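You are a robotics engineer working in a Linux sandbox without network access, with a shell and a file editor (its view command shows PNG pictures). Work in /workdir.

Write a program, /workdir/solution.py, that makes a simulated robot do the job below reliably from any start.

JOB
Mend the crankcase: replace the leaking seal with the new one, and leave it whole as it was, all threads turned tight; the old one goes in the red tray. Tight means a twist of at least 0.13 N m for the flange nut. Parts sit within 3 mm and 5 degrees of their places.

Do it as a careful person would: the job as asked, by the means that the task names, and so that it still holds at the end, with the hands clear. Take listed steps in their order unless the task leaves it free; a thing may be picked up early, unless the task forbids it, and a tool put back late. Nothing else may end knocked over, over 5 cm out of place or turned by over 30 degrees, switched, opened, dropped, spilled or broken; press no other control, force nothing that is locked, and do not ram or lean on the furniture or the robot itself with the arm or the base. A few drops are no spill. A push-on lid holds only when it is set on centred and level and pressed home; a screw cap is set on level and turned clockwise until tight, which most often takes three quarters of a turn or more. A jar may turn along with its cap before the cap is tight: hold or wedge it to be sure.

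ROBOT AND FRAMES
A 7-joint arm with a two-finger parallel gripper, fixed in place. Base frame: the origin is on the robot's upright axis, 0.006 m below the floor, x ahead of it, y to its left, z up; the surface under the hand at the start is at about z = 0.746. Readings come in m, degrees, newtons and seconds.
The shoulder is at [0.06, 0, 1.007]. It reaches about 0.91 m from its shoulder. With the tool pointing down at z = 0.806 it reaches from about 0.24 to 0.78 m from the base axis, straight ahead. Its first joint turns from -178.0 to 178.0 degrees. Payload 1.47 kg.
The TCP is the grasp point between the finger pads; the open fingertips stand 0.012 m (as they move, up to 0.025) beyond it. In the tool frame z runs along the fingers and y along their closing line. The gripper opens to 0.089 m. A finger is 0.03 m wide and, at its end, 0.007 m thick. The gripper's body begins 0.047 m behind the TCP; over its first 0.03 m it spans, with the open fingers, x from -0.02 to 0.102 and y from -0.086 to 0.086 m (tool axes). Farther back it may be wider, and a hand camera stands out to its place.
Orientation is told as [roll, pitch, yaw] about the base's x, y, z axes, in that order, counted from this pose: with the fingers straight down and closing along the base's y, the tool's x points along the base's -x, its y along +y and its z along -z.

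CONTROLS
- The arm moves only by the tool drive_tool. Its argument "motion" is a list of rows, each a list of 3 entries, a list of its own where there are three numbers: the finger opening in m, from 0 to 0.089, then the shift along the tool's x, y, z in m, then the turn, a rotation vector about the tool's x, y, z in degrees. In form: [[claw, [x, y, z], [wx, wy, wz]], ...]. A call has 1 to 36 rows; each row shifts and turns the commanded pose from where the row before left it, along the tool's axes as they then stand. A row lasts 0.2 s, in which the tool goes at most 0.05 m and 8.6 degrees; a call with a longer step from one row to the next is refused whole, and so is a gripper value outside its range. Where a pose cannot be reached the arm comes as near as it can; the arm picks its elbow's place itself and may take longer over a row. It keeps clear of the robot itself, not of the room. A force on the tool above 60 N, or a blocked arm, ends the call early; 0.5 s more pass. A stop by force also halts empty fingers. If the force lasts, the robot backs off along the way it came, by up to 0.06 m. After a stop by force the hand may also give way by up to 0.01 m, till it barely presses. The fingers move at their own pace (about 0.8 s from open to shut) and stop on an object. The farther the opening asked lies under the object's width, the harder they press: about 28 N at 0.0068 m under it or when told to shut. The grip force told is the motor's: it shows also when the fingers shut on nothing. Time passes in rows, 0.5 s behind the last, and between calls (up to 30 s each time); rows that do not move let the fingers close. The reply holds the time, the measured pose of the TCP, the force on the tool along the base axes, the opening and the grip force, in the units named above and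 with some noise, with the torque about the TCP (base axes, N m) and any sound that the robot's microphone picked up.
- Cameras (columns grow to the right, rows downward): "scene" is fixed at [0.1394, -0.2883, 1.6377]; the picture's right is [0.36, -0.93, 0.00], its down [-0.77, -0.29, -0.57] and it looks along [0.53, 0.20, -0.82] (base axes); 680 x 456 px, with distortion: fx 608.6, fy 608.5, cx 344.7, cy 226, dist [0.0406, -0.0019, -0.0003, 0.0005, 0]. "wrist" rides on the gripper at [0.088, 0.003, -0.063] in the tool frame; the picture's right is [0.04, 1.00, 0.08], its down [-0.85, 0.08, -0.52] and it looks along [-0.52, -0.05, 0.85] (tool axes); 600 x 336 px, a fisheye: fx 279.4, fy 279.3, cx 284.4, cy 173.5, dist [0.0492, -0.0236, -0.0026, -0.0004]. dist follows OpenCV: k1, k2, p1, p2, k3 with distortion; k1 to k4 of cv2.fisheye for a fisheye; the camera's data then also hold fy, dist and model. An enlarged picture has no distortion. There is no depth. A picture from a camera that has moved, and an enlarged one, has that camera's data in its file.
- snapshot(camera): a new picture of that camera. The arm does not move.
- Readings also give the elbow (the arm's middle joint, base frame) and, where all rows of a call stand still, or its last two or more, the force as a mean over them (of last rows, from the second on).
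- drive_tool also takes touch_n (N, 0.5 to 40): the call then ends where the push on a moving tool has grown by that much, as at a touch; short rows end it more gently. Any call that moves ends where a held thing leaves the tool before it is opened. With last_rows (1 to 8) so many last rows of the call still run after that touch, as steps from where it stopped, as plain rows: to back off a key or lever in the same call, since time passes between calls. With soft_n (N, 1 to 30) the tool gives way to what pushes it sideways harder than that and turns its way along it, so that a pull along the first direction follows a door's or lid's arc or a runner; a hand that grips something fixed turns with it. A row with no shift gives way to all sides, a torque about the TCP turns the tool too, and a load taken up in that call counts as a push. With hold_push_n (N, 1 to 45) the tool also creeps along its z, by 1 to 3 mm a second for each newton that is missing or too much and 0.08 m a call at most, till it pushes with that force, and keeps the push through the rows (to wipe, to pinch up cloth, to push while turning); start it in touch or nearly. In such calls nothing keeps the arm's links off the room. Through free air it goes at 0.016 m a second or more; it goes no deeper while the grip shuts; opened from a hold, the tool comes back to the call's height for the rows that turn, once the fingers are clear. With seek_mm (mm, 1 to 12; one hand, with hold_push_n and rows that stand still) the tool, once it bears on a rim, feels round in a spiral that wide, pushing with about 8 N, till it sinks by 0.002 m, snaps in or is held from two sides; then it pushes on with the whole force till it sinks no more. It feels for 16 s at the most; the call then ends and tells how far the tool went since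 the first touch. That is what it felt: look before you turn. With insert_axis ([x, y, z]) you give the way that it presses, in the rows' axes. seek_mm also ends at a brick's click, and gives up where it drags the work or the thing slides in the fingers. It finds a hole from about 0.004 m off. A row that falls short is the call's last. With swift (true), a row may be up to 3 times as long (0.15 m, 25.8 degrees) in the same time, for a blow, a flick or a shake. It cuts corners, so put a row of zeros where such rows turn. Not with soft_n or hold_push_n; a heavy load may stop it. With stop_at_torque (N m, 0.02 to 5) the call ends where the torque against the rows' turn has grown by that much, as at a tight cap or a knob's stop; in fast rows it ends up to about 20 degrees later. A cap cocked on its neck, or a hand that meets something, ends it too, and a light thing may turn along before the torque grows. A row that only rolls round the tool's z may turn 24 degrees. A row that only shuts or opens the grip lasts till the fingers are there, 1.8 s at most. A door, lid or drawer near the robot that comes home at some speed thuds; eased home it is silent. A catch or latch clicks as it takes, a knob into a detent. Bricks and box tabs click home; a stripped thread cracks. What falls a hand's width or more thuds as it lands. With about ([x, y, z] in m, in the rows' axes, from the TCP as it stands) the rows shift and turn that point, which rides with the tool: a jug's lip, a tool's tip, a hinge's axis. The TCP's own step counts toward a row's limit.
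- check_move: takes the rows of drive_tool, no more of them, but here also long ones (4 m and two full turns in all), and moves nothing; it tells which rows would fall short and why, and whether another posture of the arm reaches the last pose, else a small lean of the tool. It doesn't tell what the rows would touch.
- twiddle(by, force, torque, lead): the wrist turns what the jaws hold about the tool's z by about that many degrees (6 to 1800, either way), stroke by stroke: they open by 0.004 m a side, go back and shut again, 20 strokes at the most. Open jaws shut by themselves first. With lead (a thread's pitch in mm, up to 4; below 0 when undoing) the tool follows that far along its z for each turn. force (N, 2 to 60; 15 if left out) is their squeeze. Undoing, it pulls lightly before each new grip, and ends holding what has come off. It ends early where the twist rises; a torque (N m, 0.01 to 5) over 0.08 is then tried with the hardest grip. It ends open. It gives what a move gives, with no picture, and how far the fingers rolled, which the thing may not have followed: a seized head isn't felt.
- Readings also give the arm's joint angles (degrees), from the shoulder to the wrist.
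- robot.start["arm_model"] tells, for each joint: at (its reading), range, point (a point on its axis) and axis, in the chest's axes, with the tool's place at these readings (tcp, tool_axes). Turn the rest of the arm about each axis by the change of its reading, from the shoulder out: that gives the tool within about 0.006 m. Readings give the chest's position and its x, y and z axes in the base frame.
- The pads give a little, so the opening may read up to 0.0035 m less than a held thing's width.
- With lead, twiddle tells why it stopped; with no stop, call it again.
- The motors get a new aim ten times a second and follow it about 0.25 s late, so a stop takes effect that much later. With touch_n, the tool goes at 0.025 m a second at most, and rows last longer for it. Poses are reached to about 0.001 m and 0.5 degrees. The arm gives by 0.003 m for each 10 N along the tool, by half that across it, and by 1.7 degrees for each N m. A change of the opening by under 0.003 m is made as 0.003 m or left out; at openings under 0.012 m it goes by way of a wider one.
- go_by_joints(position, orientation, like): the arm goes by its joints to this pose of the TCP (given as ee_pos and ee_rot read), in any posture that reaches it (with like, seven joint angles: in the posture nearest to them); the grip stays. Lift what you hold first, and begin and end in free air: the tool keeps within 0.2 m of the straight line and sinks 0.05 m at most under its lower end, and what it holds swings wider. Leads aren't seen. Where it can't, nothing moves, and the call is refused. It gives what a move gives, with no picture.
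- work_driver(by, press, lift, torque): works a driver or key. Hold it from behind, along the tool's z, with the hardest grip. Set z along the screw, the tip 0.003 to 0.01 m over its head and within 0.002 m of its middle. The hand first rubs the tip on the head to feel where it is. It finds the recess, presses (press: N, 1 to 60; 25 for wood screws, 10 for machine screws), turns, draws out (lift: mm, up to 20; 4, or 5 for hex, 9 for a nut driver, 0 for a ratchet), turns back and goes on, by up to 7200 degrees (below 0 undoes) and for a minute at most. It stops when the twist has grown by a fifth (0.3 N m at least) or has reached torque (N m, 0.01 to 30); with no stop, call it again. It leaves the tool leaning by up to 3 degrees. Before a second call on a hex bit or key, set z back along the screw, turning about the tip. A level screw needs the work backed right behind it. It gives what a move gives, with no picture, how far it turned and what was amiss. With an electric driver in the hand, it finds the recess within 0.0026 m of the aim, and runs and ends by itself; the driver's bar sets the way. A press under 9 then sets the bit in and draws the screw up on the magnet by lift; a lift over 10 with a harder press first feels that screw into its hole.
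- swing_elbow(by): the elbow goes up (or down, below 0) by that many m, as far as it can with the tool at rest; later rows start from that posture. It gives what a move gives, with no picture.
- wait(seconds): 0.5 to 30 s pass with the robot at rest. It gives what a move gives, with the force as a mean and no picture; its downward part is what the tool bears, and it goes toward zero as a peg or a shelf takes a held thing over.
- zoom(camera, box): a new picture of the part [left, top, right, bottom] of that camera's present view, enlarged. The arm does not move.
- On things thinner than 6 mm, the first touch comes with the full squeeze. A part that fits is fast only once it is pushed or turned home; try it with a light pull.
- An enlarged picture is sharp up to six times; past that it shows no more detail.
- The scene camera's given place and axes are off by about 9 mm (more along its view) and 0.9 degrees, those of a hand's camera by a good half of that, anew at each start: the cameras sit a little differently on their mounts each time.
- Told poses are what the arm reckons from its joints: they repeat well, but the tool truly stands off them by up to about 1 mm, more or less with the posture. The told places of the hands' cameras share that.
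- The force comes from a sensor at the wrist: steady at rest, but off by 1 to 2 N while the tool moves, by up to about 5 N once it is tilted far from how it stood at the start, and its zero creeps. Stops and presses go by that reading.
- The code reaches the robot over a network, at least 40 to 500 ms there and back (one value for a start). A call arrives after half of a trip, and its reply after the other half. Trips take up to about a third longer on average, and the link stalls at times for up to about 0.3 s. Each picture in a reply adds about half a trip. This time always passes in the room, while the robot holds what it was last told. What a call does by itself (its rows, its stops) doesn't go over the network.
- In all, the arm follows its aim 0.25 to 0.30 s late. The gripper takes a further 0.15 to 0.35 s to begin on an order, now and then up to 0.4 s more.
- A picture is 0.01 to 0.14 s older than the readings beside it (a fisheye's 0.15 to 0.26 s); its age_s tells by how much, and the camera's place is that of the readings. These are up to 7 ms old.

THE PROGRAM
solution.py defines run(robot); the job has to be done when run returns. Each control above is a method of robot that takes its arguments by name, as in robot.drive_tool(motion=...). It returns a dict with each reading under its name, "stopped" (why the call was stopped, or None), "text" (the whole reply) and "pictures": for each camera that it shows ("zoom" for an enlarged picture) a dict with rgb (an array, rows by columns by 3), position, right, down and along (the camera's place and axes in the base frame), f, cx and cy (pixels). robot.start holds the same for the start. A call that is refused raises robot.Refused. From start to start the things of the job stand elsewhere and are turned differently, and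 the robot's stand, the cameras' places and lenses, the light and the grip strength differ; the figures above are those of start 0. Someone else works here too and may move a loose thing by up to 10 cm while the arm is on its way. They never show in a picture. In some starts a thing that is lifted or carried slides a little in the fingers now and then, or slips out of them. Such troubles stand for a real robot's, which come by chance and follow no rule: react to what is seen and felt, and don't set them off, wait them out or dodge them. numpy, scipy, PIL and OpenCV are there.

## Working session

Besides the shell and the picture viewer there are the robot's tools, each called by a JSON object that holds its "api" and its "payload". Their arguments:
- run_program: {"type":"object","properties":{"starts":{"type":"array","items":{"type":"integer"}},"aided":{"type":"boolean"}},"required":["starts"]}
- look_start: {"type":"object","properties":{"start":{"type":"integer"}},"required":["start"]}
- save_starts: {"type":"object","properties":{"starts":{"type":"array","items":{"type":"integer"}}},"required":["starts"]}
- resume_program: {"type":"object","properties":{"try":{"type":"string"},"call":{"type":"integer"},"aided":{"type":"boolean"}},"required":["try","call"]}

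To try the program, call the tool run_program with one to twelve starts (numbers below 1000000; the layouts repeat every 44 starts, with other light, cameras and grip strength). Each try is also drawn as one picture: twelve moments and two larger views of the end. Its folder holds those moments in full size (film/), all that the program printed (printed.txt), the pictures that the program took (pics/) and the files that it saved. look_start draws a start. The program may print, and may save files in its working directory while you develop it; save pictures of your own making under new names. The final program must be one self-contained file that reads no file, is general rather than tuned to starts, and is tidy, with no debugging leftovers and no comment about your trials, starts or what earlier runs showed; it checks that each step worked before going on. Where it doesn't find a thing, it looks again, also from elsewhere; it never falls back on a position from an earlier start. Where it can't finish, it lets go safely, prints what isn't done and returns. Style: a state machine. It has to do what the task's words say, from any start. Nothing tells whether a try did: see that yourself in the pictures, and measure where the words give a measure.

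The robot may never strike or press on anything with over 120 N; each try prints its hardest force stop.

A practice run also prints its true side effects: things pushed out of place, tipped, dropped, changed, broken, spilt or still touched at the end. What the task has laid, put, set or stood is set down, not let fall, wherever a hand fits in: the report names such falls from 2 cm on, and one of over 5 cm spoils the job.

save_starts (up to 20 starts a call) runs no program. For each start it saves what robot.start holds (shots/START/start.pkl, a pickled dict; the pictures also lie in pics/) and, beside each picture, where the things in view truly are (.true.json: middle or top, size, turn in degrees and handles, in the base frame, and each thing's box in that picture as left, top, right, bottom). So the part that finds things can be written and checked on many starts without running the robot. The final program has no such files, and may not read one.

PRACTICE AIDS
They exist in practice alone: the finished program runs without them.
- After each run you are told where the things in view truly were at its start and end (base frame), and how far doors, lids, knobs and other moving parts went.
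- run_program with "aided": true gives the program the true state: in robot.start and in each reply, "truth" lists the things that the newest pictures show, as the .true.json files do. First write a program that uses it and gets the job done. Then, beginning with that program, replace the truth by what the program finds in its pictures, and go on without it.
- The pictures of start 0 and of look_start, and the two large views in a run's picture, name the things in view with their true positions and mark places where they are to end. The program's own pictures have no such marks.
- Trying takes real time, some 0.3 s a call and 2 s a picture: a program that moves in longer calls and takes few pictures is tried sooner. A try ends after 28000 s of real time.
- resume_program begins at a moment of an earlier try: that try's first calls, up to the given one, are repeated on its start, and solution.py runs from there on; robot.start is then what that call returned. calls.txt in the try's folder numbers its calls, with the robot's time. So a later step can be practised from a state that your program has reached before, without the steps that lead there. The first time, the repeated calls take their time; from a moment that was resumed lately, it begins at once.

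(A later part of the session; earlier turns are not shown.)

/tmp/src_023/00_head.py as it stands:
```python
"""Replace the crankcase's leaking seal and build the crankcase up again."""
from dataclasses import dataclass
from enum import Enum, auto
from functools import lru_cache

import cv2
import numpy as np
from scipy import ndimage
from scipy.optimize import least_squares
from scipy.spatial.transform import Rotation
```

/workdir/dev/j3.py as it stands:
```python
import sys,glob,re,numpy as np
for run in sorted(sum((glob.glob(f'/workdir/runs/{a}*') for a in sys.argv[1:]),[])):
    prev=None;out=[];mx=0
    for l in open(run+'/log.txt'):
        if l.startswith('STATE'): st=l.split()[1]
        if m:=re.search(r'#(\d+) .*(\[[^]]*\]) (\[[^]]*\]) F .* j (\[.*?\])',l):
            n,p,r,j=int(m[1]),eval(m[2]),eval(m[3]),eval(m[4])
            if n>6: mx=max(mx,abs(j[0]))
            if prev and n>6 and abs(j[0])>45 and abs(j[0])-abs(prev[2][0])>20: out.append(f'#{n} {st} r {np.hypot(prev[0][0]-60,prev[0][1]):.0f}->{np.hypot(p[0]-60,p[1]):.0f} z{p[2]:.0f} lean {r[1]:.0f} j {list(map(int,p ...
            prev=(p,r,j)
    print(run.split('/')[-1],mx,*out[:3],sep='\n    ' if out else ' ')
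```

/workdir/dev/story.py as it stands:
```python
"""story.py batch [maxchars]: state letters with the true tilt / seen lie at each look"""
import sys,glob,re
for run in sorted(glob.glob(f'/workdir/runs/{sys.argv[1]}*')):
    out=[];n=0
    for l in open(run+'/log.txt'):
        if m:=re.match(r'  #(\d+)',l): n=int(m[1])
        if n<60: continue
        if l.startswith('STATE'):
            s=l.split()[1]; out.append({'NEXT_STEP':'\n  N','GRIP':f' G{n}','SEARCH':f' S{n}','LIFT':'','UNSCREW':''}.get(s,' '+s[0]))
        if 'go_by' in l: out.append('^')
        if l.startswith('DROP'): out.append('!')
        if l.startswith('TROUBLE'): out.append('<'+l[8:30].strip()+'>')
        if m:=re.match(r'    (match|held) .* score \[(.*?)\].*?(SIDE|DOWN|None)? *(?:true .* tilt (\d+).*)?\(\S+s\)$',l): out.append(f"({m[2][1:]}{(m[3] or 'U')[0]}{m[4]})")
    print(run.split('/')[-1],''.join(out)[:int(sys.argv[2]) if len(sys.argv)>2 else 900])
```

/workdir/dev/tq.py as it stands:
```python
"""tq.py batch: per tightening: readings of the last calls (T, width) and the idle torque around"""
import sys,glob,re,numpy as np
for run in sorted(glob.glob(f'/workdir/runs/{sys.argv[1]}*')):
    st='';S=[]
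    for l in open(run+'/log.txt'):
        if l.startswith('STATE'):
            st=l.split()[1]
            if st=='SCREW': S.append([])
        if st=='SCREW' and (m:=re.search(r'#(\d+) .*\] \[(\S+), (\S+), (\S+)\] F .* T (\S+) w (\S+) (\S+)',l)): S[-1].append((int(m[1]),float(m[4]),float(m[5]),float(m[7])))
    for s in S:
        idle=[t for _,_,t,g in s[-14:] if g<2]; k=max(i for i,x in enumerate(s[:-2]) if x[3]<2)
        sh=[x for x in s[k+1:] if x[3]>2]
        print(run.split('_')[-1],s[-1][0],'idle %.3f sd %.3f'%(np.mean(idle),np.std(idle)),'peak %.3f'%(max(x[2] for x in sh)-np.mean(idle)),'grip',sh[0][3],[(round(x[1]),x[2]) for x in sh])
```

```bash
cd /workdir && python3 dev/sum.py 033; python3 dev/tq.py 033; python3 dev/story.py 033; python3 dev/j3.py 033
```

```text
033_start114 calls 569 states 130 end [WITHDRAW nut FIT] T [0.22, 0.2, 0.19] ps low m:nut=0.67@84
      #262 slid FIT new seal FIT [-0.22, -0.0, 3.3] [0.1, 3.2, 0.0]
033_start115 calls 644 states 157 end [WITHDRAW nut FIT] T [0.2, 0.25, 0.21] ps low m:nut=0.17@92 m:seal=0.54@333 h:seal=0.67@336 m:spacer=0.01@401
      #92 SEARCH nut PARK
      #185 SEARCH nut PARK
      #324 [FIT new seal FIT] the part slipped out of the fingers
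      #336 slid FIT new seal FIT [-0.01, 0.22, 0.9] [1.2, 0.2, -0.0]
      #378 [FIT pump FIT] the part slipped out of the fingers
      #380 SEARCH pump FIT
      #401 SEARCH spacer FIT
033_start118 calls 625 states 142 end [WITHDRAW nut FIT] T [0.17, 0.18, 0.17] ps low m:nut=0.63@172 m:spacer=0.01@353 h:spacer=0.67@383
      #236 slid PARK pump PARK [0.07, 0.32, 3.51] [-0.5, 0.2, -0.2]
      #353 SEARCH spacer FIT
033_start119 calls 647 states 144 end [WITHDRAW nut FIT] T [0.19, 0.19, 0.2] ps low m:nut=0.11@481 m:spacer=0.67@209 m:seal=0.67@283 h:spacer=0.62@404
      #92 SEARCH nut PARK
      #151 SEARCH nut PARK
      #300 [GRIP new seal FIT] the part slipped out of the fingers
      #481 SEARCH nut FIT
      #578 slid FIT nut FIT [-0.0, 0.04, 1.22] [0.1, 0.2, 0.2]
033_start120 calls 606 states 145 end [WITHDRAW nut FIT] T [0.22, 0.24, 0.23] ps low m:nut=0.06@92 m:shield=0.02@333
      #92 SEARCH nut PARK
      #317 [FIT new seal FIT] the part slipped out of the fingers
      #319 SEARCH new seal FIT
      #333 SEARCH splash shield FIT
033_start121 calls 676 states 150 end [WITHDRAW nut FIT] T [0.2, 0.22, 0.21] ps low m:nut=0.08@169 m:spacer=0.65@260 h:spacer=0.65@426
      #95 heard thud
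      #95 [PARK nut PARK] the part slipped out of the fingers
      #97 SEARCH nut PARK
      #169 SEARCH nut PARK
      #322 slid DISCARD leaking seal DISCARD [0.01, 0.0, 1.26] [0.3, -0.2, 0.0]
      #614 slid FIT nut FIT [0.0, -0.16, -1.88] [-0.4, -0.2, -0.0]
033_start122 calls 664 states 148 end [WITHDRAW nut FIT] T [0.17, 0.19, 0.21] ps low m:nut=0.14@210
      #101 SEARCH nut PARK
      #210 SEARCH nut PARK
033_start123 calls 595 states 137 end [WITHDRAW nut FIT] T [0.18, 0.27, 0.17] ps low 
      #80 heard thud
      #80 [PARK nut PARK] the part slipped out of the fingers
      #82 SEARCH nut PARK
      #234 heard thud
      #234 [PARK splash shield PARK] the part slipped out of the fingers
      #236 SEARCH splash shield PARK
      #267 [GRIP new seal FIT] the part slipped out of the fingers
start114 425 idle 0.010 sd 0.000 peak 0.210 grip 27.9 [(92, 0.01), (53, -0.03), (52, 0.09), (50, 0.12), (48, 0.1), (46, 0.17), (44, 0.22)]
start114 499 idle 0.006 sd 0.005 peak 0.194 grip 28.6 [(-27, 0.01), (-62, -0.05), (-64, 0.06), (-66, 0.12), (-68, 0.12), (-70, 0.18), (-72, 0.15), (-74, 0.17), (-76, 0.2)]
start114 566 idle -0.002 sd 0.004 peak 0.192 grip 27.3 [(-148, -0.01), (177, -0.04), (176, 0.06), (174, 0.08), (172, 0.08), (170, 0.14), (168, 0.19)]
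start115 516 idle 0.014 sd 0.005 peak 0.186 grip 27.0 [(39, 0.02), (-11, -0.04), (-12, 0.13), (-15, 0.11), (-17, 0.11), (-19, 0.18), (-20, 0.2)]
start115 581 idle 0.012 sd 0.004 peak 0.238 grip 27.5 [(-81, 0.01), (-129, -0.03), (-130, 0.1), (-132, 0.1), (-134, 0.16), (-136, 0.19), (-138, 0.16), (-140, 0.19), (-142, 0.25)]
start115 641 idle 0.018 sd 0.007 peak 0.192 grip 27.8 [(159, 0.02), (110, -0.07), (108, 0.09), (106, 0.15), (104, 0.17), (102, 0.19), (100, 0.18), (98, 0.21)]
start118 479 idle -0.020 sd 0.000 peak 0.190 grip 27.8 [(104, -0.01), (82, -0.08), (81, 0.06), (79, 0.07), (77, 0.09), (75, 0.09), (73, 0.15), (71, 0.14), (69, 0.16), (67, 0.17)]
start118 552 idle -0.024 sd 0.005 peak 0.204 grip 27.7 [(-16, -0.02), (-35, -0.08), (-37, 0.06), (-39, 0.05), (-41, 0.11), (-43, 0.12), (-45, 0.13), (-47, 0.18)]
start118 622 idle -0.028 sd 0.004 peak 0.198 grip 28.0 [(-136, -0.03), (-157, -0.07), (-159, 0.03), (-161, 0.07), (-163, 0.05), (-165, 0.11), (-167, 0.13), (-169, 0.14), (-171, 0.17)]
start119 477 idle -0.005 sd 0.005 peak 0.195 grip 28.1 [(77, 0.0), (65, -0.07), (63, 0.1), (61, 0.1), (59, 0.16), (57, 0.19)]
start119 558 idle -0.004 sd 0.005 peak 0.194 grip 27.9 [(-43, -0.01), (-53, -0.07), (-55, 0.09), (-57, 0.11), (-59, 0.13), (-61, 0.17), (-63, 0.19)]
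start119 644 idle 0.005 sd 0.008 peak 0.195 grip 27.8 [(-163, 0.0), (-171, -0.05), (-172, 0.1), (-174, 0.15), (-176, 0.17), (-178, 0.2)]
start120 483 idle 0.004 sd 0.005 peak 0.216 grip 27.9 [(101, 0.0), (44, -0.04), (43, 0.1), (41, 0.14), (39, 0.12), (37, 0.17), (35, 0.22)]
start120 543 idle 0.014 sd 0.005 peak 0.226 grip 28.0 [(-19, 0.01), (-79, -0.03), (-80, 0.13), (-82, 0.14), (-84, 0.18), (-86, 0.18), (-88, 0.24)]
start120 603 idle 0.012 sd 0.004 peak 0.218 grip 27.9 [(-139, 0.02), (165, -0.05), (163, 0.1), (161, 0.12), (159, 0.17), (158, 0.2), (155, 0.23)]
start121 521 idle -0.004 sd 0.005 peak 0.204 grip 28.3 [(79, 0.0), (53, -0.03), (51, 0.05), (49, 0.09), (48, 0.13), (45, 0.14), (44, 0.14), (42, 0.2)]
start121 600 idle 0.000 sd 0.000 peak 0.220 grip 28.3 [(-41, 0.0), (-68, -0.05), (-70, 0.07), (-72, 0.11), (-74, 0.11), (-76, 0.1), (-78, 0.17), (-80, 0.18), (-82, 0.22)]
start121 673 idle 0.010 sd 0.000 peak 0.200 grip 27.8 [(-161, 0.02), (172, -0.05), (170, 0.1), (168, 0.12), (166, 0.15), (164, 0.19), (162, 0.21)]
start122 517 idle 0.000 sd 0.000 peak 0.170 grip 27.8 [(104, 0.0), (46, -0.02), (44, 0.06), (42, 0.12), (40, 0.15), (38, 0.17), (36, 0.13)]
start122 592 idle -0.002 sd 0.004 peak 0.192 grip 28.3 [(-16, 0.01), (-75, -0.07), (-76, 0.1), (-78, 0.1), (-80, 0.14), (-82, 0.13), (-84, 0.19)]
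start122 661 idle 0.006 sd 0.008 peak 0.204 grip 27.9 [(-136, 0.01), (167, -0.05), (166, 0.09), (164, 0.11), (162, 0.14), (160, 0.15), (158, 0.21)]
start123 449 idle -0.010 sd 0.000 peak 0.190 grip 28.1 [(101, -0.01), (51, -0.06), (49, 0.02), (46, -0.11), (45, 0.02), (42, -0.09), (41, 0.18)]
start123 518 idle -0.004 sd 0.005 peak 0.274 grip 28.0 [(-19, 0.0), (-68, -0.05), (-70, 0.05), (-72, 0.1), (-74, 0.09), (-76, 0.17), (-78, 0.18), (-80, 0.15), (-82, 0.27)]
start123 592 idle -0.010 sd 0.000 peak 0.180 grip 27.9 [(-140, -0.01), (171, 0.05), (169, 0.07), (167, 0.09), (165, 0.12), (163, 0.17), (161, 0.13)]
033_start114  P!^ L(.71S97) L(.71S97) G80(.67U97) P(.9U31) L(.97U0) L(.96U0)
  N L(.94U0) G97(.85U0) P(.92U0) L(.95U0)
  N L(.95U0) G127(.88U0) P(.95U0) L(.96U0)
  N L(.84U0) G156(.77U0) P(.85U0) L(.88U0)
  N L(.86U0) G172(.7U0) P(.77U0) L^(.91U0)
  N L(.87U0) G190(.73U0) P(.81U0) L(.91U0)
  N L(.89U0) G204(.85U0) P(.85U0) L(.93U0)
  N L(.93U0) G218(.71U0) P(.91U0) L(.96U0)
  N L(.9U0) G232(.85U0) D(.92U0) L(.96U0)
  N L(.97U0) G250(.96U0) F(.9U0)(.91U2) L(.91U0) P L(.93U0)
  N L(.96U0) G285(.94U0) F(.77U0) L(.93U0)
  N L(.92U0) G301(.84U0) F(.84U0) L(.9U0)
  N L(.91U0) G316(.83U0) F(.79U0) L(.89U0)
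  N L(.91U0) G334(.82U0) F(.68U0) L(.85U0)
  N L(.87U0) G352(.88U0) F(.73U0) L(.82U0)
  N L(.96U0) G370(.95U0) F(.91U0) L(.94U0) S L(.94U0)
  N L(.95U0) G430(.9U0) F(.91U0) L(.9U0) S L(.92U0)
  N L(.96U0) G504(.95U0) F(.92U0) L(.87U0) S L(.91U0)
  N W
033_start115  P!^ L(.17N97) S92(.81S97) L^(.73S97) L(.67S97) G104(.59U97) P(.87U31) L(.95U0) L(.94U0)
  N L(.92U0) G120(.87U0) P(.93U0) L(.96U0)
  N L(.93U0) G152(.9U0) P!^ L(.31N93) S185(.69S93) L(.74S93) G192(.66U94) P(.88U28) L(.98U0) L(.98U0)
  N L(.85U0) G208(.76U0) P(.85U0) L(.92U0)
  N L(.9U0) G224(.76U0) P(.81U0) L(.91U0)
  N L(.9U0) G239(.72U0) P(.81U0) L(.92U0)
  N L(.86U0) G253(.83U0) P(.8U0) L(.9U0)
  N L(.9U0) G267(.78U0) P(.9U0) L(.95U0)
  N L(.85U0) G281(.77U0) D(.88U16) L(.97U0)
  N L(.96U0) L(.95U0) G301(.95U0) P(.97U0) L(.97U0) G313(.96U0) F(.9U0)<the part slipped out o> R L G329(.54U12) F(.67U12) L(.86U0) P L(.89U0)
  N L(.95U0) G356(.9U0) F(.8U1) L(.88U0)
  N L(.9U0) G372(.78U0) F<the part slipped out o> R S380(.89U0) L(.89U0) G386(.77U0) F(.85U0) L(.87U0)
  N L(.01N0) S401(.9U0) L(.9U0) G407(.86U0) F(.76U0) L(.88U0)
  N L(.91U0) G423(.8U0) F(.7U0) L(.88U0)
  N L(.92U0) G440(.91U0
033_start118  P!^ L(.74S93) L(.74S93) G86(.67U93) P(.91U27) L(.96U0) L(.95U0)
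  N L(.93U0) G102(.89U0) P(.94U1) L(.96U0)
  N L(.95UNone) G133(.87UNone) P!^ L(.74S97) L(.72S97) G168(.63U97) P(.92U31) L(.96U0) L(.96U0)
  N L(.79UNone) G184(.75UNone) P(.83U0) L(.86U0)
  N L(.83U0) G200(.68U0) P(.74U0) L(.9U0)
  N L(.84UNone) G215(.7UNone) P(.77U0) L(.89U0)
  N L(.83U0) G229(.75UNone) P(.84U0)(.85U1) L(.9U0)
  N L(.88UNone) G245(.79UNone) P(.83U0) L(.94U0)
  N L(.88UNone) G259(.79UNone) D(.88U0) L(.94U0)
  N L(.95UNone) G277(.96UNone) P(.97U0) L(.97U0) G289(.95U0) F(.92UNone) L(.79UNone) P L(.93UNone)
  N L(.95U0) G320(.92U0) F(.76UNone) L(.84UNone)
  N L(.9U0) G335^(.81U0) F(.84U0) L(.79U0)
  N L(.01N0) S353(.85U0) L(.85U0) G359(.83U0) F(.74UNone) L(.86UNone)
  N L(.9U0) G376(.8U0) F(.67U0) L(.85U0)
  N L(.86U0) G392(.87U0) F(.78UNone) L(.82UNone)
  N L(.96U0) G409(.94U0) F(.95UNone) L^(.95UNone) S L(.9
033_start119  P!^ L(.13N97) S92(.73S97) L(.75S97) G98(.56U98) P(.89U32) L(.93U0) L^(.94U0)
  N L(.91U0) G117(.85U0) P!^ L(.41N97) S151(.71S97) L(.68S97) G157(.6U98) P(.84U33) L(.97U0) L(.95U0)
  N L(.92U0) G173(.87U0) P(.96U0) L(.96U0)
  N L(.74U0) G205(.67U0) P(.88U0) L(.93U0)
  N L(.88U0) G222(.71U0) P(.72U0) L(.9U0)
  N L(.83U0) G237(.67U0) P(.83U0) L(.94U0)
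  N L(.84U0) G251(.78U0) P(.77U0) L(.9U0)
  N L(.86U0) G265(.77U0) P(.83U0) L(.94U0)
  N L(.8U0) G279(.67U0) D(.83U8) L(.92U0)
  N L(.94U0) G297<the part slipped out o> R L(.91U0) G304(.9U0) F(.84U0) L(.89U0) P L(.81U0)
  N L(.94U0) G330(.86U0) F(.75U0) L(.84U0)
  N L(.9U0) G347(.74U0) F(.76U0) L(.82U0)
  N L(.93U0) G363(.86U0) F(.7U0) L(.77U0)
  N L(.9U0) G379(.8U0) F(.72U0) L(.83U0)
  N L(.93U0) G395(.88U0) F(.62U0) L(.72U0)
  N L(.96U0) G413(.95U0) F(.92U1) L(.93U0) S L(.92U0)
  N L(.11N0) S481(.94U0) L(.95U0) L(.94U0) G489(.88U0) F(.86U0) 
033_start120  P!^ L(.06N93) S92(.76S93) L(.76S93) G98(.65U94) P(.87U28) L^(.95U0) L(.95U0)
  N L(.91U0) G119(.82U0) P!^ L(.72S93) L(.75S93) G155(.6U93) P(.91U27) L(.97U0) L(.96U0)
  N L(.92U0) G172(.86U0) P(.95U1) L(.97U0)
  N L(.8U0) G203(.7U0) P(.87U0) L(.92U0)
  N L(.85U0) G219(.73U0) P(.8U0) L(.93U0)
  N L(.86U0) G234(.7U0) P(.79U0) L(.9U0)
  N L(.89U0) G248(.86U0) P(.81U0) L(.93U0)
  N L(.92U0) G262(.75U0) P(.9U0) L(.96U0)
  N L(.87U0) G276(.81U0) D(.87U0) L(.95U0)
  N L(.97U0) G294(.93U0) P(.93U0) L(.97U0) G307(.84U0) F(.87U0)<the part slipped out o> R S319 L(.95U0) P L(.92U0)
  N L(.02N0) S333(.95U0) L(.96U0) G339(.9U0) F(.78U0) L(.93U0)
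  N L(.93U0) G357(.81U0) F(.88U0) L(.88U0)
  N L(.9U0) G372(.85U0) F(.74U0) L(.81U0)
  N L(.92U0) G390(.84U0) F(.7U0) L(.82U0)
  N L(.92U0) G406(.91U0) F(.68U0) L(.83U0)
  N L(.97U0) G425(.96U0) F(.92U0) L(.95U0) S L(.88U0)
  N L(.96U0) G488(.89U0) F(.91U0) L(
033_start121  P<the part slipped out o> R S97(.72S93) L(.75S93) G103(.68U93) P(.83U94) L(.75S93) G116(.66U93) P(.89U27) L(.98U0) L(.96U0)
  N L(.93U0) G133(.81U0) P!^ L(.08N97) S169(.74S97) L(.71S97) G175(.65U97) P(.83U97) L^(.72S97) G190(.6U97) P(.91U31) L(.97U0) L(.97U0)
  N L(.94U0) G206(.88U0) P(.95U1) L(.97U0)
  N L(.84U0) G240(.72U0) P(.85U1) L(.9U0)
  N L(.83U0) G256(.65U0) P(.73U0) L(.9U0)
  N L(.86U0) G271(.75U0) P(.79U0) L(.89U0)
  N L(.87U0) G285(.85U0) P(.78U0) L(.93U0)
  N L(.93U0) G299(.8U0) P(.89U0) L(.95U0)
  N L(.86U0) G313(.79U0) D(.89U0) L(.95U0)
  N L(.97U0) G331(.96U0) P(.98U0) L^(.97U0) G346(.95U0) F(.9U0) L(.84U0) P L(.92U0)
  N L(.96U0) G371(.93U0) F(.82U0) L(.93U0)
  N L(.93U0) G386(.76U0) F(.82U0) L(.86U0)
  N L(.9U0) G403(.83U0) F(.73U0) L(.88U0)
  N L(.88U0) G419(.8U0) F(.65U0) L(.85U0)
  N L(.9U0) G435(.88U0) F(.75U0) L(.85U0)
  N L(.97U0) G455(.95U0) F(.93U0) L(.96U0) S 
033_start122  P!^ L(.25N180) S101(.7D180) L(.79D180) G108(.78U180) P(.78U114) L(.68S97) L(.71S97) G122(.67U97) P(.91U31) L(.98U0) L(.95U0)
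  N L(.93U0) G139(.85U0) P(.93U0) L(.95U0)
  N L(.94U0) G174(.84U0) P!^ L(.14N93) S210(.74S93) L(.76S93) L(.75S93) G218(.65U93) P(.87U93) L(.75S93) G230(.67U93) P(.91U27) L(.94U0) L(.93U0)
  N L(.75U0) G247(.74U0) P(.79U0) L(.9U0)
  N L(.89U0) G263(.76U0) P(.78U0) L(.91U0)
  N L(.87U0) G278(.73U0) P(.78U0) L(.91U0)
  N L(.86U0) G292(.84U0) P(.85U0) L(.9U0)
  N L(.88U0) G306(.71U0) P(.9U0) L(.95U0)
  N L(.84U0) G320(.79U0) D(.86U0) L(.92U0)
  N L(.96U0) G338(.87U0) F(.88U0) L(.78U0) P L(.91U0)
  N L(.95U0) G366(.92U0) F(.8U1) L(.89U0)
  N L(.9U0) G383(.82U0) F(.82U0) L(.86U0)
  N L(.91U0) G400(.85U0) F(.72U0) L(.84U0)
  N L(.91U0) G416(.83U0) F(.75U0) L(.84U0)
  N L(.9U0) G433(.88U0) F(.72U0) L(.76U0)
  N L(.93U0) G451(.88U0) F(.94U0) L(.95U0) S L(.9U0)
  N L(.95U0
033_start123  P<the part slipped out o> R S82(.82S103) L(.81S103) G88(.88U103) P(.9U37) L(.98U0) L(.96U0)
  N L(.94U0) G105(.81U0) P(.83U0) L(.96U0)
  N L(.94UNone) G136(.82UNone) P(.88U0) L(.98U0)
  N L(.86UNone) G166(.78UNone) P(.83U0) L^(.9U0)
  N L(.85U0) G185(.71U0) P(.77U0) L(.91U0)
  N L(.83UNone) G200(.75UNone) P(.81U0) L(.91U0)
  N L(.88U0) G214(.83U0) P(.87UNone) L(.92UNone)
  N L(.87U0) G228(.75UNone) P<the part slipped out o> R S236(.94U0) L(.94U0)
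  N L(.85U0) G244(.78UNone) D(.89U0) L(.94U0)
  N L(.96UNone) L(.95UNone) G264<the part slipped out o> R L(.95UNone) G271(.95UNone) F(.9U0) L(.84U0) P L(.89U0)
  N L(.94U0) G298(.9U0) F(.79U0) L(.87U0)
  N L(.92UNone) G315(.85UNone) F(.86U0) L(.86U0)
  N L(.91U0) G330(.85U0) F(.72UNone) L(.79UNone)
  N L(.91U0) G346(.82U0) F(.72U0) L(.87U0)
  N L(.9U0) G362(.9U0) F(.76UNone) L(.86UNone)
  N L(.98U0) G381(.89U0) F(.85UNone) L(.95UNone) S L(.92UN
033_start114 43.0
033_start115
    115.0
    #95 SEARCH r 348->438 z801 lean 24 j [-14, -14, 10]->[-115, 20, -82]
033_start118 47.0
033_start119
    108.0
    #109 LOCATE r 397->419 z809 lean 0 j [39, 31, -13]->[108, 33, -14]
033_start120
    80.0
    #13 MEASURE r 565->565 z994 lean 0 j [18, -6, 125]->[47, -18, -80]
    #30 MEASURE r 646->518 z893 lean 0 j [38, -28, -16]->[59, -24, -64]
    #104 PARK r 378->385 z782 lean 54 j [14, 6, 27]->[70, -112, 154]
033_start121
    128.0
    #13 MEASURE r 562->564 z995 lean -0 j [19, -6, 121]->[50, -19, -87]
    #176 GRIP r 372->373 z816 lean 24 j [-13, 43, -46]->[54, 5, 22]
    #177 GRIP r 373->373 z777 lean 24 j [54, 5, 22]->[105, -5, 31]
033_start122 42.0
033_start123
    66.0
    #13 MEASURE r 565->565 z994 lean 0 j [19, -6, 125]->[48, -18, -80]
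    #30 MEASURE r 647->519 z887 lean 0 j [38, -28, -16]->[59, -26, -63]
```

```bash
cd /workdir && wc -l src/*.py
```

```text
   11 src/00_head.py
   87 src/10_geometry.py
   95 src/20_sizes.py
  217 src/30_view.py
   98 src/35_models.py
   94 src/40_spot.py
  193 src/50_arm.py
  174 src/60_bench.py
   96 src/65_match.py
  576 src/80_repair.py
 1641 total
```

```bash
cd /workdir && cat src/00_head.py src/10_geometry.py src/20_sizes.py src/30_view.py
```

```text
"""Replace the crankcase's leaking seal and build the crankcase up again."""
from dataclasses import dataclass, replace
from enum import Enum, auto
from functools import lru_cache

import cv2
import numpy as np
from scipy import ndimage
from scipy.optimize import least_squares
from scipy.spatial.transform import Rotation

# ---------------------------------------------------------------- geometry

MM = 0.001
UP = np.array([0.0, 0.0, 1.0])
FINGERS_DOWN = np.diag([-1.0, 1.0, -1.0])


def wrap(angle, period=360.0):
    return (angle + period / 2) % period - period / 2


def heading(angle):
    return np.array([np.cos(np.radians(angle)), np.sin(np.radians(angle)), 0.0])


def bearing(vector):
    return float(np.degrees(np.arctan2(vector[1], vector[0])))


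def flat_distance(a, b):
    return float(np.hypot(a[0] - b[0], a[1] - b[1]))


def box_distance(points, low, high):
    return np.maximum(low - points[..., :2], points[..., :2] - high).max(-1)


def at_height(point, z):
    return np.array([point[0], point[1], z])


def turn(vector):
    """Rotation matrix of a rotation vector in degrees."""
    return Rotation.from_rotvec(vector, degrees=True).as_matrix()


def turn_vector(matrix):
    return Rotation.from_matrix(matrix).as_rotvec(degrees=True)


def hand_axes(side, lean=0.0):
    """Tool axes with the camera toward the bearing `side` and the fingers leaning that way."""
    return turn(heading(side - 90) * lean) @ turn(UP * (side + 180)) @ FINGERS_DOWN


class Pose:
    """A place `p` and axes `R`."""

    def __init__(self, p, R=None):
        self.p = np.array(p, float)
        self.R = np.eye(3) if R is None else R

    def __matmul__(self, other):
        return Pose(self.p + self.R @ other.p, self.R @ other.R)

    def inverse(self):
        return Pose(-self.R.T @ self.p, self.R.T)

    def outer(self, points):
        return np.asarray(points) @ self.R.T + self.p

    def inner(self, points):
        return (np.asarray(points) - self.p) @ self.R

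    def shifted(self, shift):
        return Pose(self.p + shift, self.R)

    def at(self, z):
        return Pose(at_height(self.p, z), self.R)

    def nudged(self, step, axes=np.eye(3)):
        """Shifted by step[:3] (mm) and turned on the spot by step[3:] (degrees), in `axes`."""
        return Pose(self.p + axes @ step[:3] * MM, turn(axes @ step[3:]) @ self.R)

    @property
    def yaw(self):
        return bearing(self.R[:, 0])

    @property
    def tilt(self):
        return float(np.degrees(np.arccos(np.clip(self.R[2, 2], -1, 1))))


def upright(point, yaw=0.0):
    return Pose(point, turn(UP * yaw))


# ---------------------------------------------------------------- the hand's shape and reach

WIDEST = 0.089
SHOULDER = np.array([0.06, 0.0, 1.007])
ARM_LENGTH, HAND_LENGTH, WRIST_OFFSET, WRIST_RANGE = 0.644, 0.2467, 0.076, 160


def outward(point):
    """The bearing of a point from the shoulder."""
    return bearing(point - SHOULDER)


def toward(point, nearest, farthest, z):
    """The point at height z, moved along the line from the shoulder till it is within these distances."""
    return at_height(SHOULDER + heading(outward(point)) * np.clip(flat_distance(point, SHOULDER), nearest, farthest), z)


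def tip_reach(width):
    """How far the fingertips stand beyond the TCP at this opening."""
    return float(np.interp(width / MM, [0, 12, 20, 35, 50, 70, 89],
                           [23.4, 24.2, 24.4, 23.7, 21.9, 17.7, 11.5])) * MM


def finger_boxes(width):
    """Boxes in the tool frame round both fingers and their links."""
    tip, half = tip_reach(width), width / 2
    for side in (-1, 1):
        for depth, thickness, front, back in ((16, 8, -0.5, 42), (11, 16, 7, 42), (17, 50, 36, 90)):
            near, far = sorted([side * (half + 0.3 * MM), side * (half + thickness * MM)])
            yield (np.array([-depth * MM, near, tip - back * MM]),
                   np.array([depth * MM, far, tip - front * MM]))


def hand_points(width):
    """Points in the tool frame on the fingers, links, palm and camera, and on its line of sight."""
    tip, half = tip_reach(width) / MM, width / MM / 2
    knuckle = 60 + 0.6 * half
    sections = [(15, half, tip), (15, half + 7, tip), (10, half + 13, tip - 10), (12, half + 17, tip - 36),
                (16, (half + 17 + knuckle) / 2, -30), (16, knuckle, -48), (22, 30, -47), (22, 10, -47),
                (35, 50, -100), (75, 25, -130), (45, 45, -220)]
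    points = [(x, side * y, z) for depth, y, z in sections for side in (-1, 1) for x in np.linspace(-depth, depth, 5)]
    points += [(x, y, z) for x, z in ((70, -55), (88, -47), (104, -47), (112, -80)) for y in (-20, 0, 24)]
    points += [(88 * part, 0, tip - (63 + tip) * part) for part in (0.3, 0.5, 0.7)]
    return np.array(points) * MM


def wrist_angles(tool):
    """The tool's lean as a rotation vector, and the camera's bearing within half a turn of outward."""
    axis = np.cross(-UP, tool.R[:, 2])
    lean = axis / (np.linalg.norm(axis) + 1e-12) * np.degrees(np.arctan2(np.linalg.norm(axis), -tool.R[2, 2]))
    return lean, outward(tool.p) + wrap(bearing(turn(-lean) @ tool.R[:, 0]) - outward(tool.p))


def round_shoulder(tool):
    """The tool's bearing and distance from the shoulder, its height, the camera's bearing, and the lean."""
    lean, side = wrist_angles(tool)
    return np.array([outward(tool.p), flat_distance(tool.p, SHOULDER), tool.p[2], side, *lean])


def blend(start, goal, fraction):
    """A tool pose on the way round the shoulder; the wrist turns the way that keeps it off its stop."""
    angle, distance, z, side, *lean = (1 - fraction) * round_shoulder(start) + fraction * round_shoulder(goal)
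    return Pose(at_height(SHOULDER + heading(angle) * distance, z), turn(lean) @ hand_axes(side))


def way(start, goal, step, eased=True):
    """Tool poses from start to goal, one for each row of a move."""
    first, last = round_shoulder(start), round_shoulder(goal)
    swing, stretch, rise, roll, *lean = last - first
    length = np.linalg.norm([np.radians(swing) * max(first[1], last[1]), stretch, rise])
    count = max(length / step, (np.linalg.norm(lean) + abs(roll)) / 8) * (1.5 if eased else 1)
    fractions = np.linspace(0, 1, int(count) + 2)[1:]
    return [blend(start, goal, f * f * (3 - 2 * f) if eased else f) for f in fractions]


def overreach(tool):
    """By how much the wrist would stand farther from the shoulder than the arm is long."""
    span = tool.p - HAND_LENGTH * tool.R[:, 2] - SHOULDER
    along = span @ tool.R[:, 2]
    return np.hypot(np.sqrt(span @ span - along ** 2) - WRIST_OFFSET, along) - ARM_LENGTH


def in_reach(tool):
    return -0.47 < overreach(tool) < -0.009 and abs(wrist_angles(tool)[1] - outward(tool.p)) < WRIST_RANGE


def reachable(tool):
    """The tool pose, leaned outward about the fingertips as far as it takes for the arm to get there."""
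    tips = tool.outer([0, 0, 0.025])
    for _ in range(4):
        tilt = turn(heading(outward(tips) - 90) * np.degrees(max(0, overreach(tool)) / (HAND_LENGTH + 0.025)))
        tool = Pose(tips + tilt @ (tool.p - tips), tilt @ tool.R)
    return tool


# ---------------------------------------------------------------- pictures

def sample(image, pixels):
    """Bilinear values of `image` at an array of pixels, zero outside."""
    flat = np.clip(pixels.reshape(-1, 2), -9, 9999).astype(np.float32)
    padded = np.resize(flat, (1 + len(flat) // 512, 512, 2))
    values = cv2.remap(image, padded, None, cv2.INTER_LINEAR)
    return values.reshape(-1, *image.shape[2:])[:len(flat)].reshape(pixels.shape[:-1] + image.shape[2:])


def told_pose(picture):
    axes = np.column_stack([picture["right"], picture["down"], picture["along"]])
    return Pose(picture["position"], Rotation.from_matrix(axes).as_matrix())


class View:
    """A picture, the pose of its camera and, for the hand's camera, the hand that is in the way."""

    def __init__(self, picture, pose=None, tool=None, width=None):
        self.picture = picture
        self.rgb = picture["rgb"]
        self.pose = pose or told_pose(picture)
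        self.tool, self.width = tool, width

    def project(self, points):
        lens = self.picture
        x, y, z = np.moveaxis(self.pose.inner(points), -1, 0)
        if lens.get("model") == "fisheye":
            radius = np.hypot(x, y) + 1e-9
            angle = np.minimum(np.arctan2(radius, z), 1.5)
            gain = angle * np.polyval([*lens["dist"][::-1], 1], angle ** 2) / radius
        else:
            gain = 1 / np.maximum(z, 1e-3)
            if lens.get("dist") is not None:
                square = np.minimum((x * x + y * y) * gain ** 2, 1.0)
                gain = gain * (1 + lens["dist"][0] * square + lens["dist"][1] * square ** 2)
        return np.stack([lens["cx"] + lens["f"] * gain * x,
                         lens["cy"] + lens.get("fy", lens["f"]) * gain * y], -1)

    def pixels_per_mm(self, point):
        beside = np.asarray(point) + self.pose.R[:, 0] * MM
        return float(np.linalg.norm(self.project(beside) - self.project(point)))

    def shows(self, points, margin=3):
        """Which points lie in the picture and are not behind a finger."""
        pixels = self.project(points)
        height, width = self.rgb.shape[:2]
        rays = self.pose.inner(points)
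        shown = ((pixels > margin) & (pixels < [width - 1 - margin, height - 1 - margin])).all(-1)
        shown &= rays[..., 2] > 0.52 * np.linalg.norm(rays, axis=-1)
        if self.tool is not None:
            eye = self.tool.inner(self.pose.p)
            rays = self.tool.inner(points) - eye + 1e-9
            for low, high in finger_boxes(self.width):
                a, b = (low - eye) / rays, (high - eye) / rays
                enter, leave = np.minimum(a, b).max(-1), np.maximum(a, b).min(-1)
                shown &= (enter > leave) | (enter > 1)
        return shown

    def channels(self, blur):
        """Log brightness, yellow against blue, and green against purple."""
        smooth = cv2.GaussianBlur(self.rgb.astype(np.float32), (0, 0), blur)
        r, g, b = np.moveaxis(np.log(smooth + 12), -1, 0)
        return np.stack([(r + g + b) / 3, r - b, g - (r + b) / 2], -1)

    @lru_cache(2)
    def gradients(self, blur):
        image = self.channels(blur)
        return tuple(cv2.Sobel(image, -1, *order, scale=1 / 8) for order in ((1, 0), (0, 1)))

    @lru_cache(2)
    def grain(self, blur):
        """The direction of edges as (cos, sin) of the doubled angle, of length 1 at a clear edge."""
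        fine = max(1.0, 0.6 * blur)
        gx, gy = self.gradients(fine)
        xx, yy, xy = (cv2.GaussianBlur(v.sum(-1), (0, 0), blur) for v in (gx * gx, gy * gy, gx * gy))
        return np.stack([xx - yy, 2 * xy], -1) / (xx + yy + FAINT_EDGE ** 2 / (fine ** 2 + blur ** 2))[..., None]


# ---------------------------------------------------------------- outlines and their fitting

FAINT_EDGE = 0.03


class Outline:
    """Points on a part's edges, their tangents, and the way each must face the camera to be seen."""

    def __init__(self, curves, posts=()):
        self.points, self.tangents, self.facing = (np.concatenate(part) for part in zip(*curves))
        self.posts = np.array(posts, float).reshape(-1, 5)

    def scaled(self, scale):
        return Outline([(self.points * scale, self.tangents, self.facing)], self.posts * scale)

    def exposed(self, eye):
        """Which points the part itself leaves free toward `eye`; posts are (x, y, radius, low, high)."""
        rays = eye - self.points
        free = (rays * self.facing).sum(-1) > 0.1 * np.linalg.norm(rays, axis=-1)
        for x, y, radius, low, high in self.posts:
            span = np.sort(np.clip((np.array([[low], [high]]) - self.points[:, 2]) / rays[:, 2], 0, 1), 0)
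            offset = self.points[:, :2] - [x, y]
            nearest = np.clip(-(offset * rays[:, :2]).sum(-1) / (rays[:, :2] ** 2).sum(-1), *span)
            miss = np.linalg.norm(offset + nearest[:, None] * rays[:, :2], axis=-1)
            free &= (miss > radius) | (span[1] < 1e-3)
        return free


def ring(radius, z, rim="top", centre=(0, 0), arc=(0, 360), count=48):
    """A level circle, sizes in mm. A "top" rim shows from above, a "side" rim on its near half."""
    angles = np.radians(np.linspace(*arc, count, endpoint=False))
    outward = np.column_stack([np.cos(angles), np.sin(angles), 0 * angles])
    facing = {"top": 0 * outward + UP, "bottom": 0 * outward - UP, "side": outward}[rim]
    return (outward * radius + [*centre, z]) * MM, np.cross(UP, outward), facing


def line(a, b, count=10, facing=UP):
    a, b = np.array(a, float), np.array(b, float)
    steps = np.linspace(0.12, 0.88, count)[:, None]
    return ((a + steps * (b - a)) * MM, np.tile((b - a) / np.linalg.norm(b - a), (count, 1)),
            np.tile(facing, (count, 1)))


def polygon(corners, count=10):
    return [line(a, b, count) for a, b in zip(corners, [*corners[1:], corners[0]])]


def image_normals(view, points, tangents):
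    pixels = view.project(points)
    along = view.project(points + 1e-4 * tangents) - pixels
    along /= np.linalg.norm(along, axis=-1, keepdims=True) + 1e-12
    return pixels, np.stack([-along[..., 1], along[..., 0]], -1)


def agreement(view, outline, pose, blur, shifts=np.zeros((1, 3))):
    """How well the picture's edges run along the outline (-1 to 1), for each shift of the pose."""
    exposed = outline.exposed(pose.inner(view.pose.p))
    points = pose.outer(outline.points[exposed]) + shifts[:, None]
    pixels, normals = image_normals(view, points, outline.tangents[exposed] @ pose.R.T)
    nx, ny = normals[..., 0], normals[..., 1]
    grain = sample(view.grain(blur), pixels)
    shown = view.shows(points)
    total = ((grain[..., 0] * (nx * nx - ny * ny) + grain[..., 1] * 2 * nx * ny) * shown).sum(-1)
    return total / np.maximum(shown.sum(-1), 0.6 * exposed.sum() + 1)


def grid(reach, step, axes=((1, 0, 0), (0, 1, 0))):
    count = int(np.ceil(reach / step))
    steps = np.mgrid[-count:count + 1, -count:count + 1].reshape(2, -1).T * step
    return steps[np.hypot(*steps.T) <= reach + step / 2] @ np.array(axes, float)


def search(view, outline, poses, shifts, step, count=3):
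    """The best few of `poses` with `shifts` (a grid of that step), no two of them side by side."""
    blur = round(max(1.0, 0.6 * step / MM * view.pixels_per_mm(poses[0].p)), 1)
    sparse = Outline([(outline.points[::2], outline.tangents[::2], outline.facing[::2])], outline.posts)
    batches = np.array_split(shifts, 1 + len(shifts) // 500)
    scores = np.array([np.concatenate([agreement(view, sparse, pose, blur, batch) for batch in batches])
                       for pose in poses])
    places = np.array([pose.p + shifts for pose in poses])
    found = []
    for _ in range(count):
        which, where = np.unravel_index(scores.argmax(), scores.shape)
        found.append(poses[which].shifted(shifts[where]))
        scores[np.linalg.norm(places - found[-1].p, axis=-1) < 2.5 * step] = -1
    return found


class Edges:
    """The picture's edges next to an outline at a pose, looked for within `reach` pixels."""

    def __init__(self, view, outline, pose, reach):
        points = pose.outer(outline.points)
        chosen = np.flatnonzero(outline.exposed(pose.inner(view.pose.p)) & view.shows(points, reach + 2))
        self.points, self.pixels, self.normals = np.zeros((0, 3)), np.zeros((0, 2)), np.zeros((0, 2))
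        if not len(chosen):
            return
        pixels, normals = image_normals(view, points[chosen], outline.tangents[chosen] @ pose.R.T)
        offsets = np.arange(-reach - 0.25, reach + 0.3, 0.25)
        probes = pixels[:, None] + offsets[:, None] * normals[:, None]
        gx, gy = (sample(image, probes) for image in view.gradients(1.5))
        strength = np.linalg.norm(gx * normals[:, :1, None] + gy * normals[:, 1:, None], axis=-1)
        strength = ndimage.gaussian_filter1d(strength, 2.0, axis=1, mode="nearest")
        inner = strength[:, 1:-1]
        peaks = inner * (inner >= strength[:, :-2]) * (inner > strength[:, 2:])
        chosen_peak = (np.sqrt(peaks) * np.exp(-0.5 * (offsets[1:-1] / reach) ** 2)).argmax(1)
        weight = np.minimum(1, peaks[np.arange(len(peaks)), chosen_peak] / FAINT_EDGE)
        self.points = outline.points[chosen]
        self.pixels = pixels + offsets[1:-1][chosen_peak, None] * normals
        self.normals = normals * weight[:, None]

    def misses(self, view, pose):
        return ((view.project(pose.outer(self.points)) - self.pixels) * self.normals).sum(-1)


def refine(view, outline, pose, slack, axes=np.eye(3), reaches=(8, 5, 3)):
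    """Fit the pose to the edges; returns how well it then agrees with them, and the pose.

    `slack` tells how far each of the pose's six values may be off (mm, degrees).
    """
    slack = np.array(slack, float)
    start, values = pose, np.zeros(6)
    for reach in reaches:
        edges = Edges(view, outline, pose, reach)

        def misses(values):
            return np.concatenate([edges.misses(view, start.nudged(values * slack, axes)), values])

        values = least_squares(misses, values, loss="soft_l1", f_scale=reach / 5, max_nfev=15).x
        pose = start.nudged(values * slack, axes)
    return agreement(view, outline, pose, 1.5)[0], pose


def best(rated, least=-np.inf):
    """The thing with the highest score among (score, thing) pairs, or None if none scores over `least`."""
    return max([(least, None), *rated], key=lambda pair: pair[0])[1]
```

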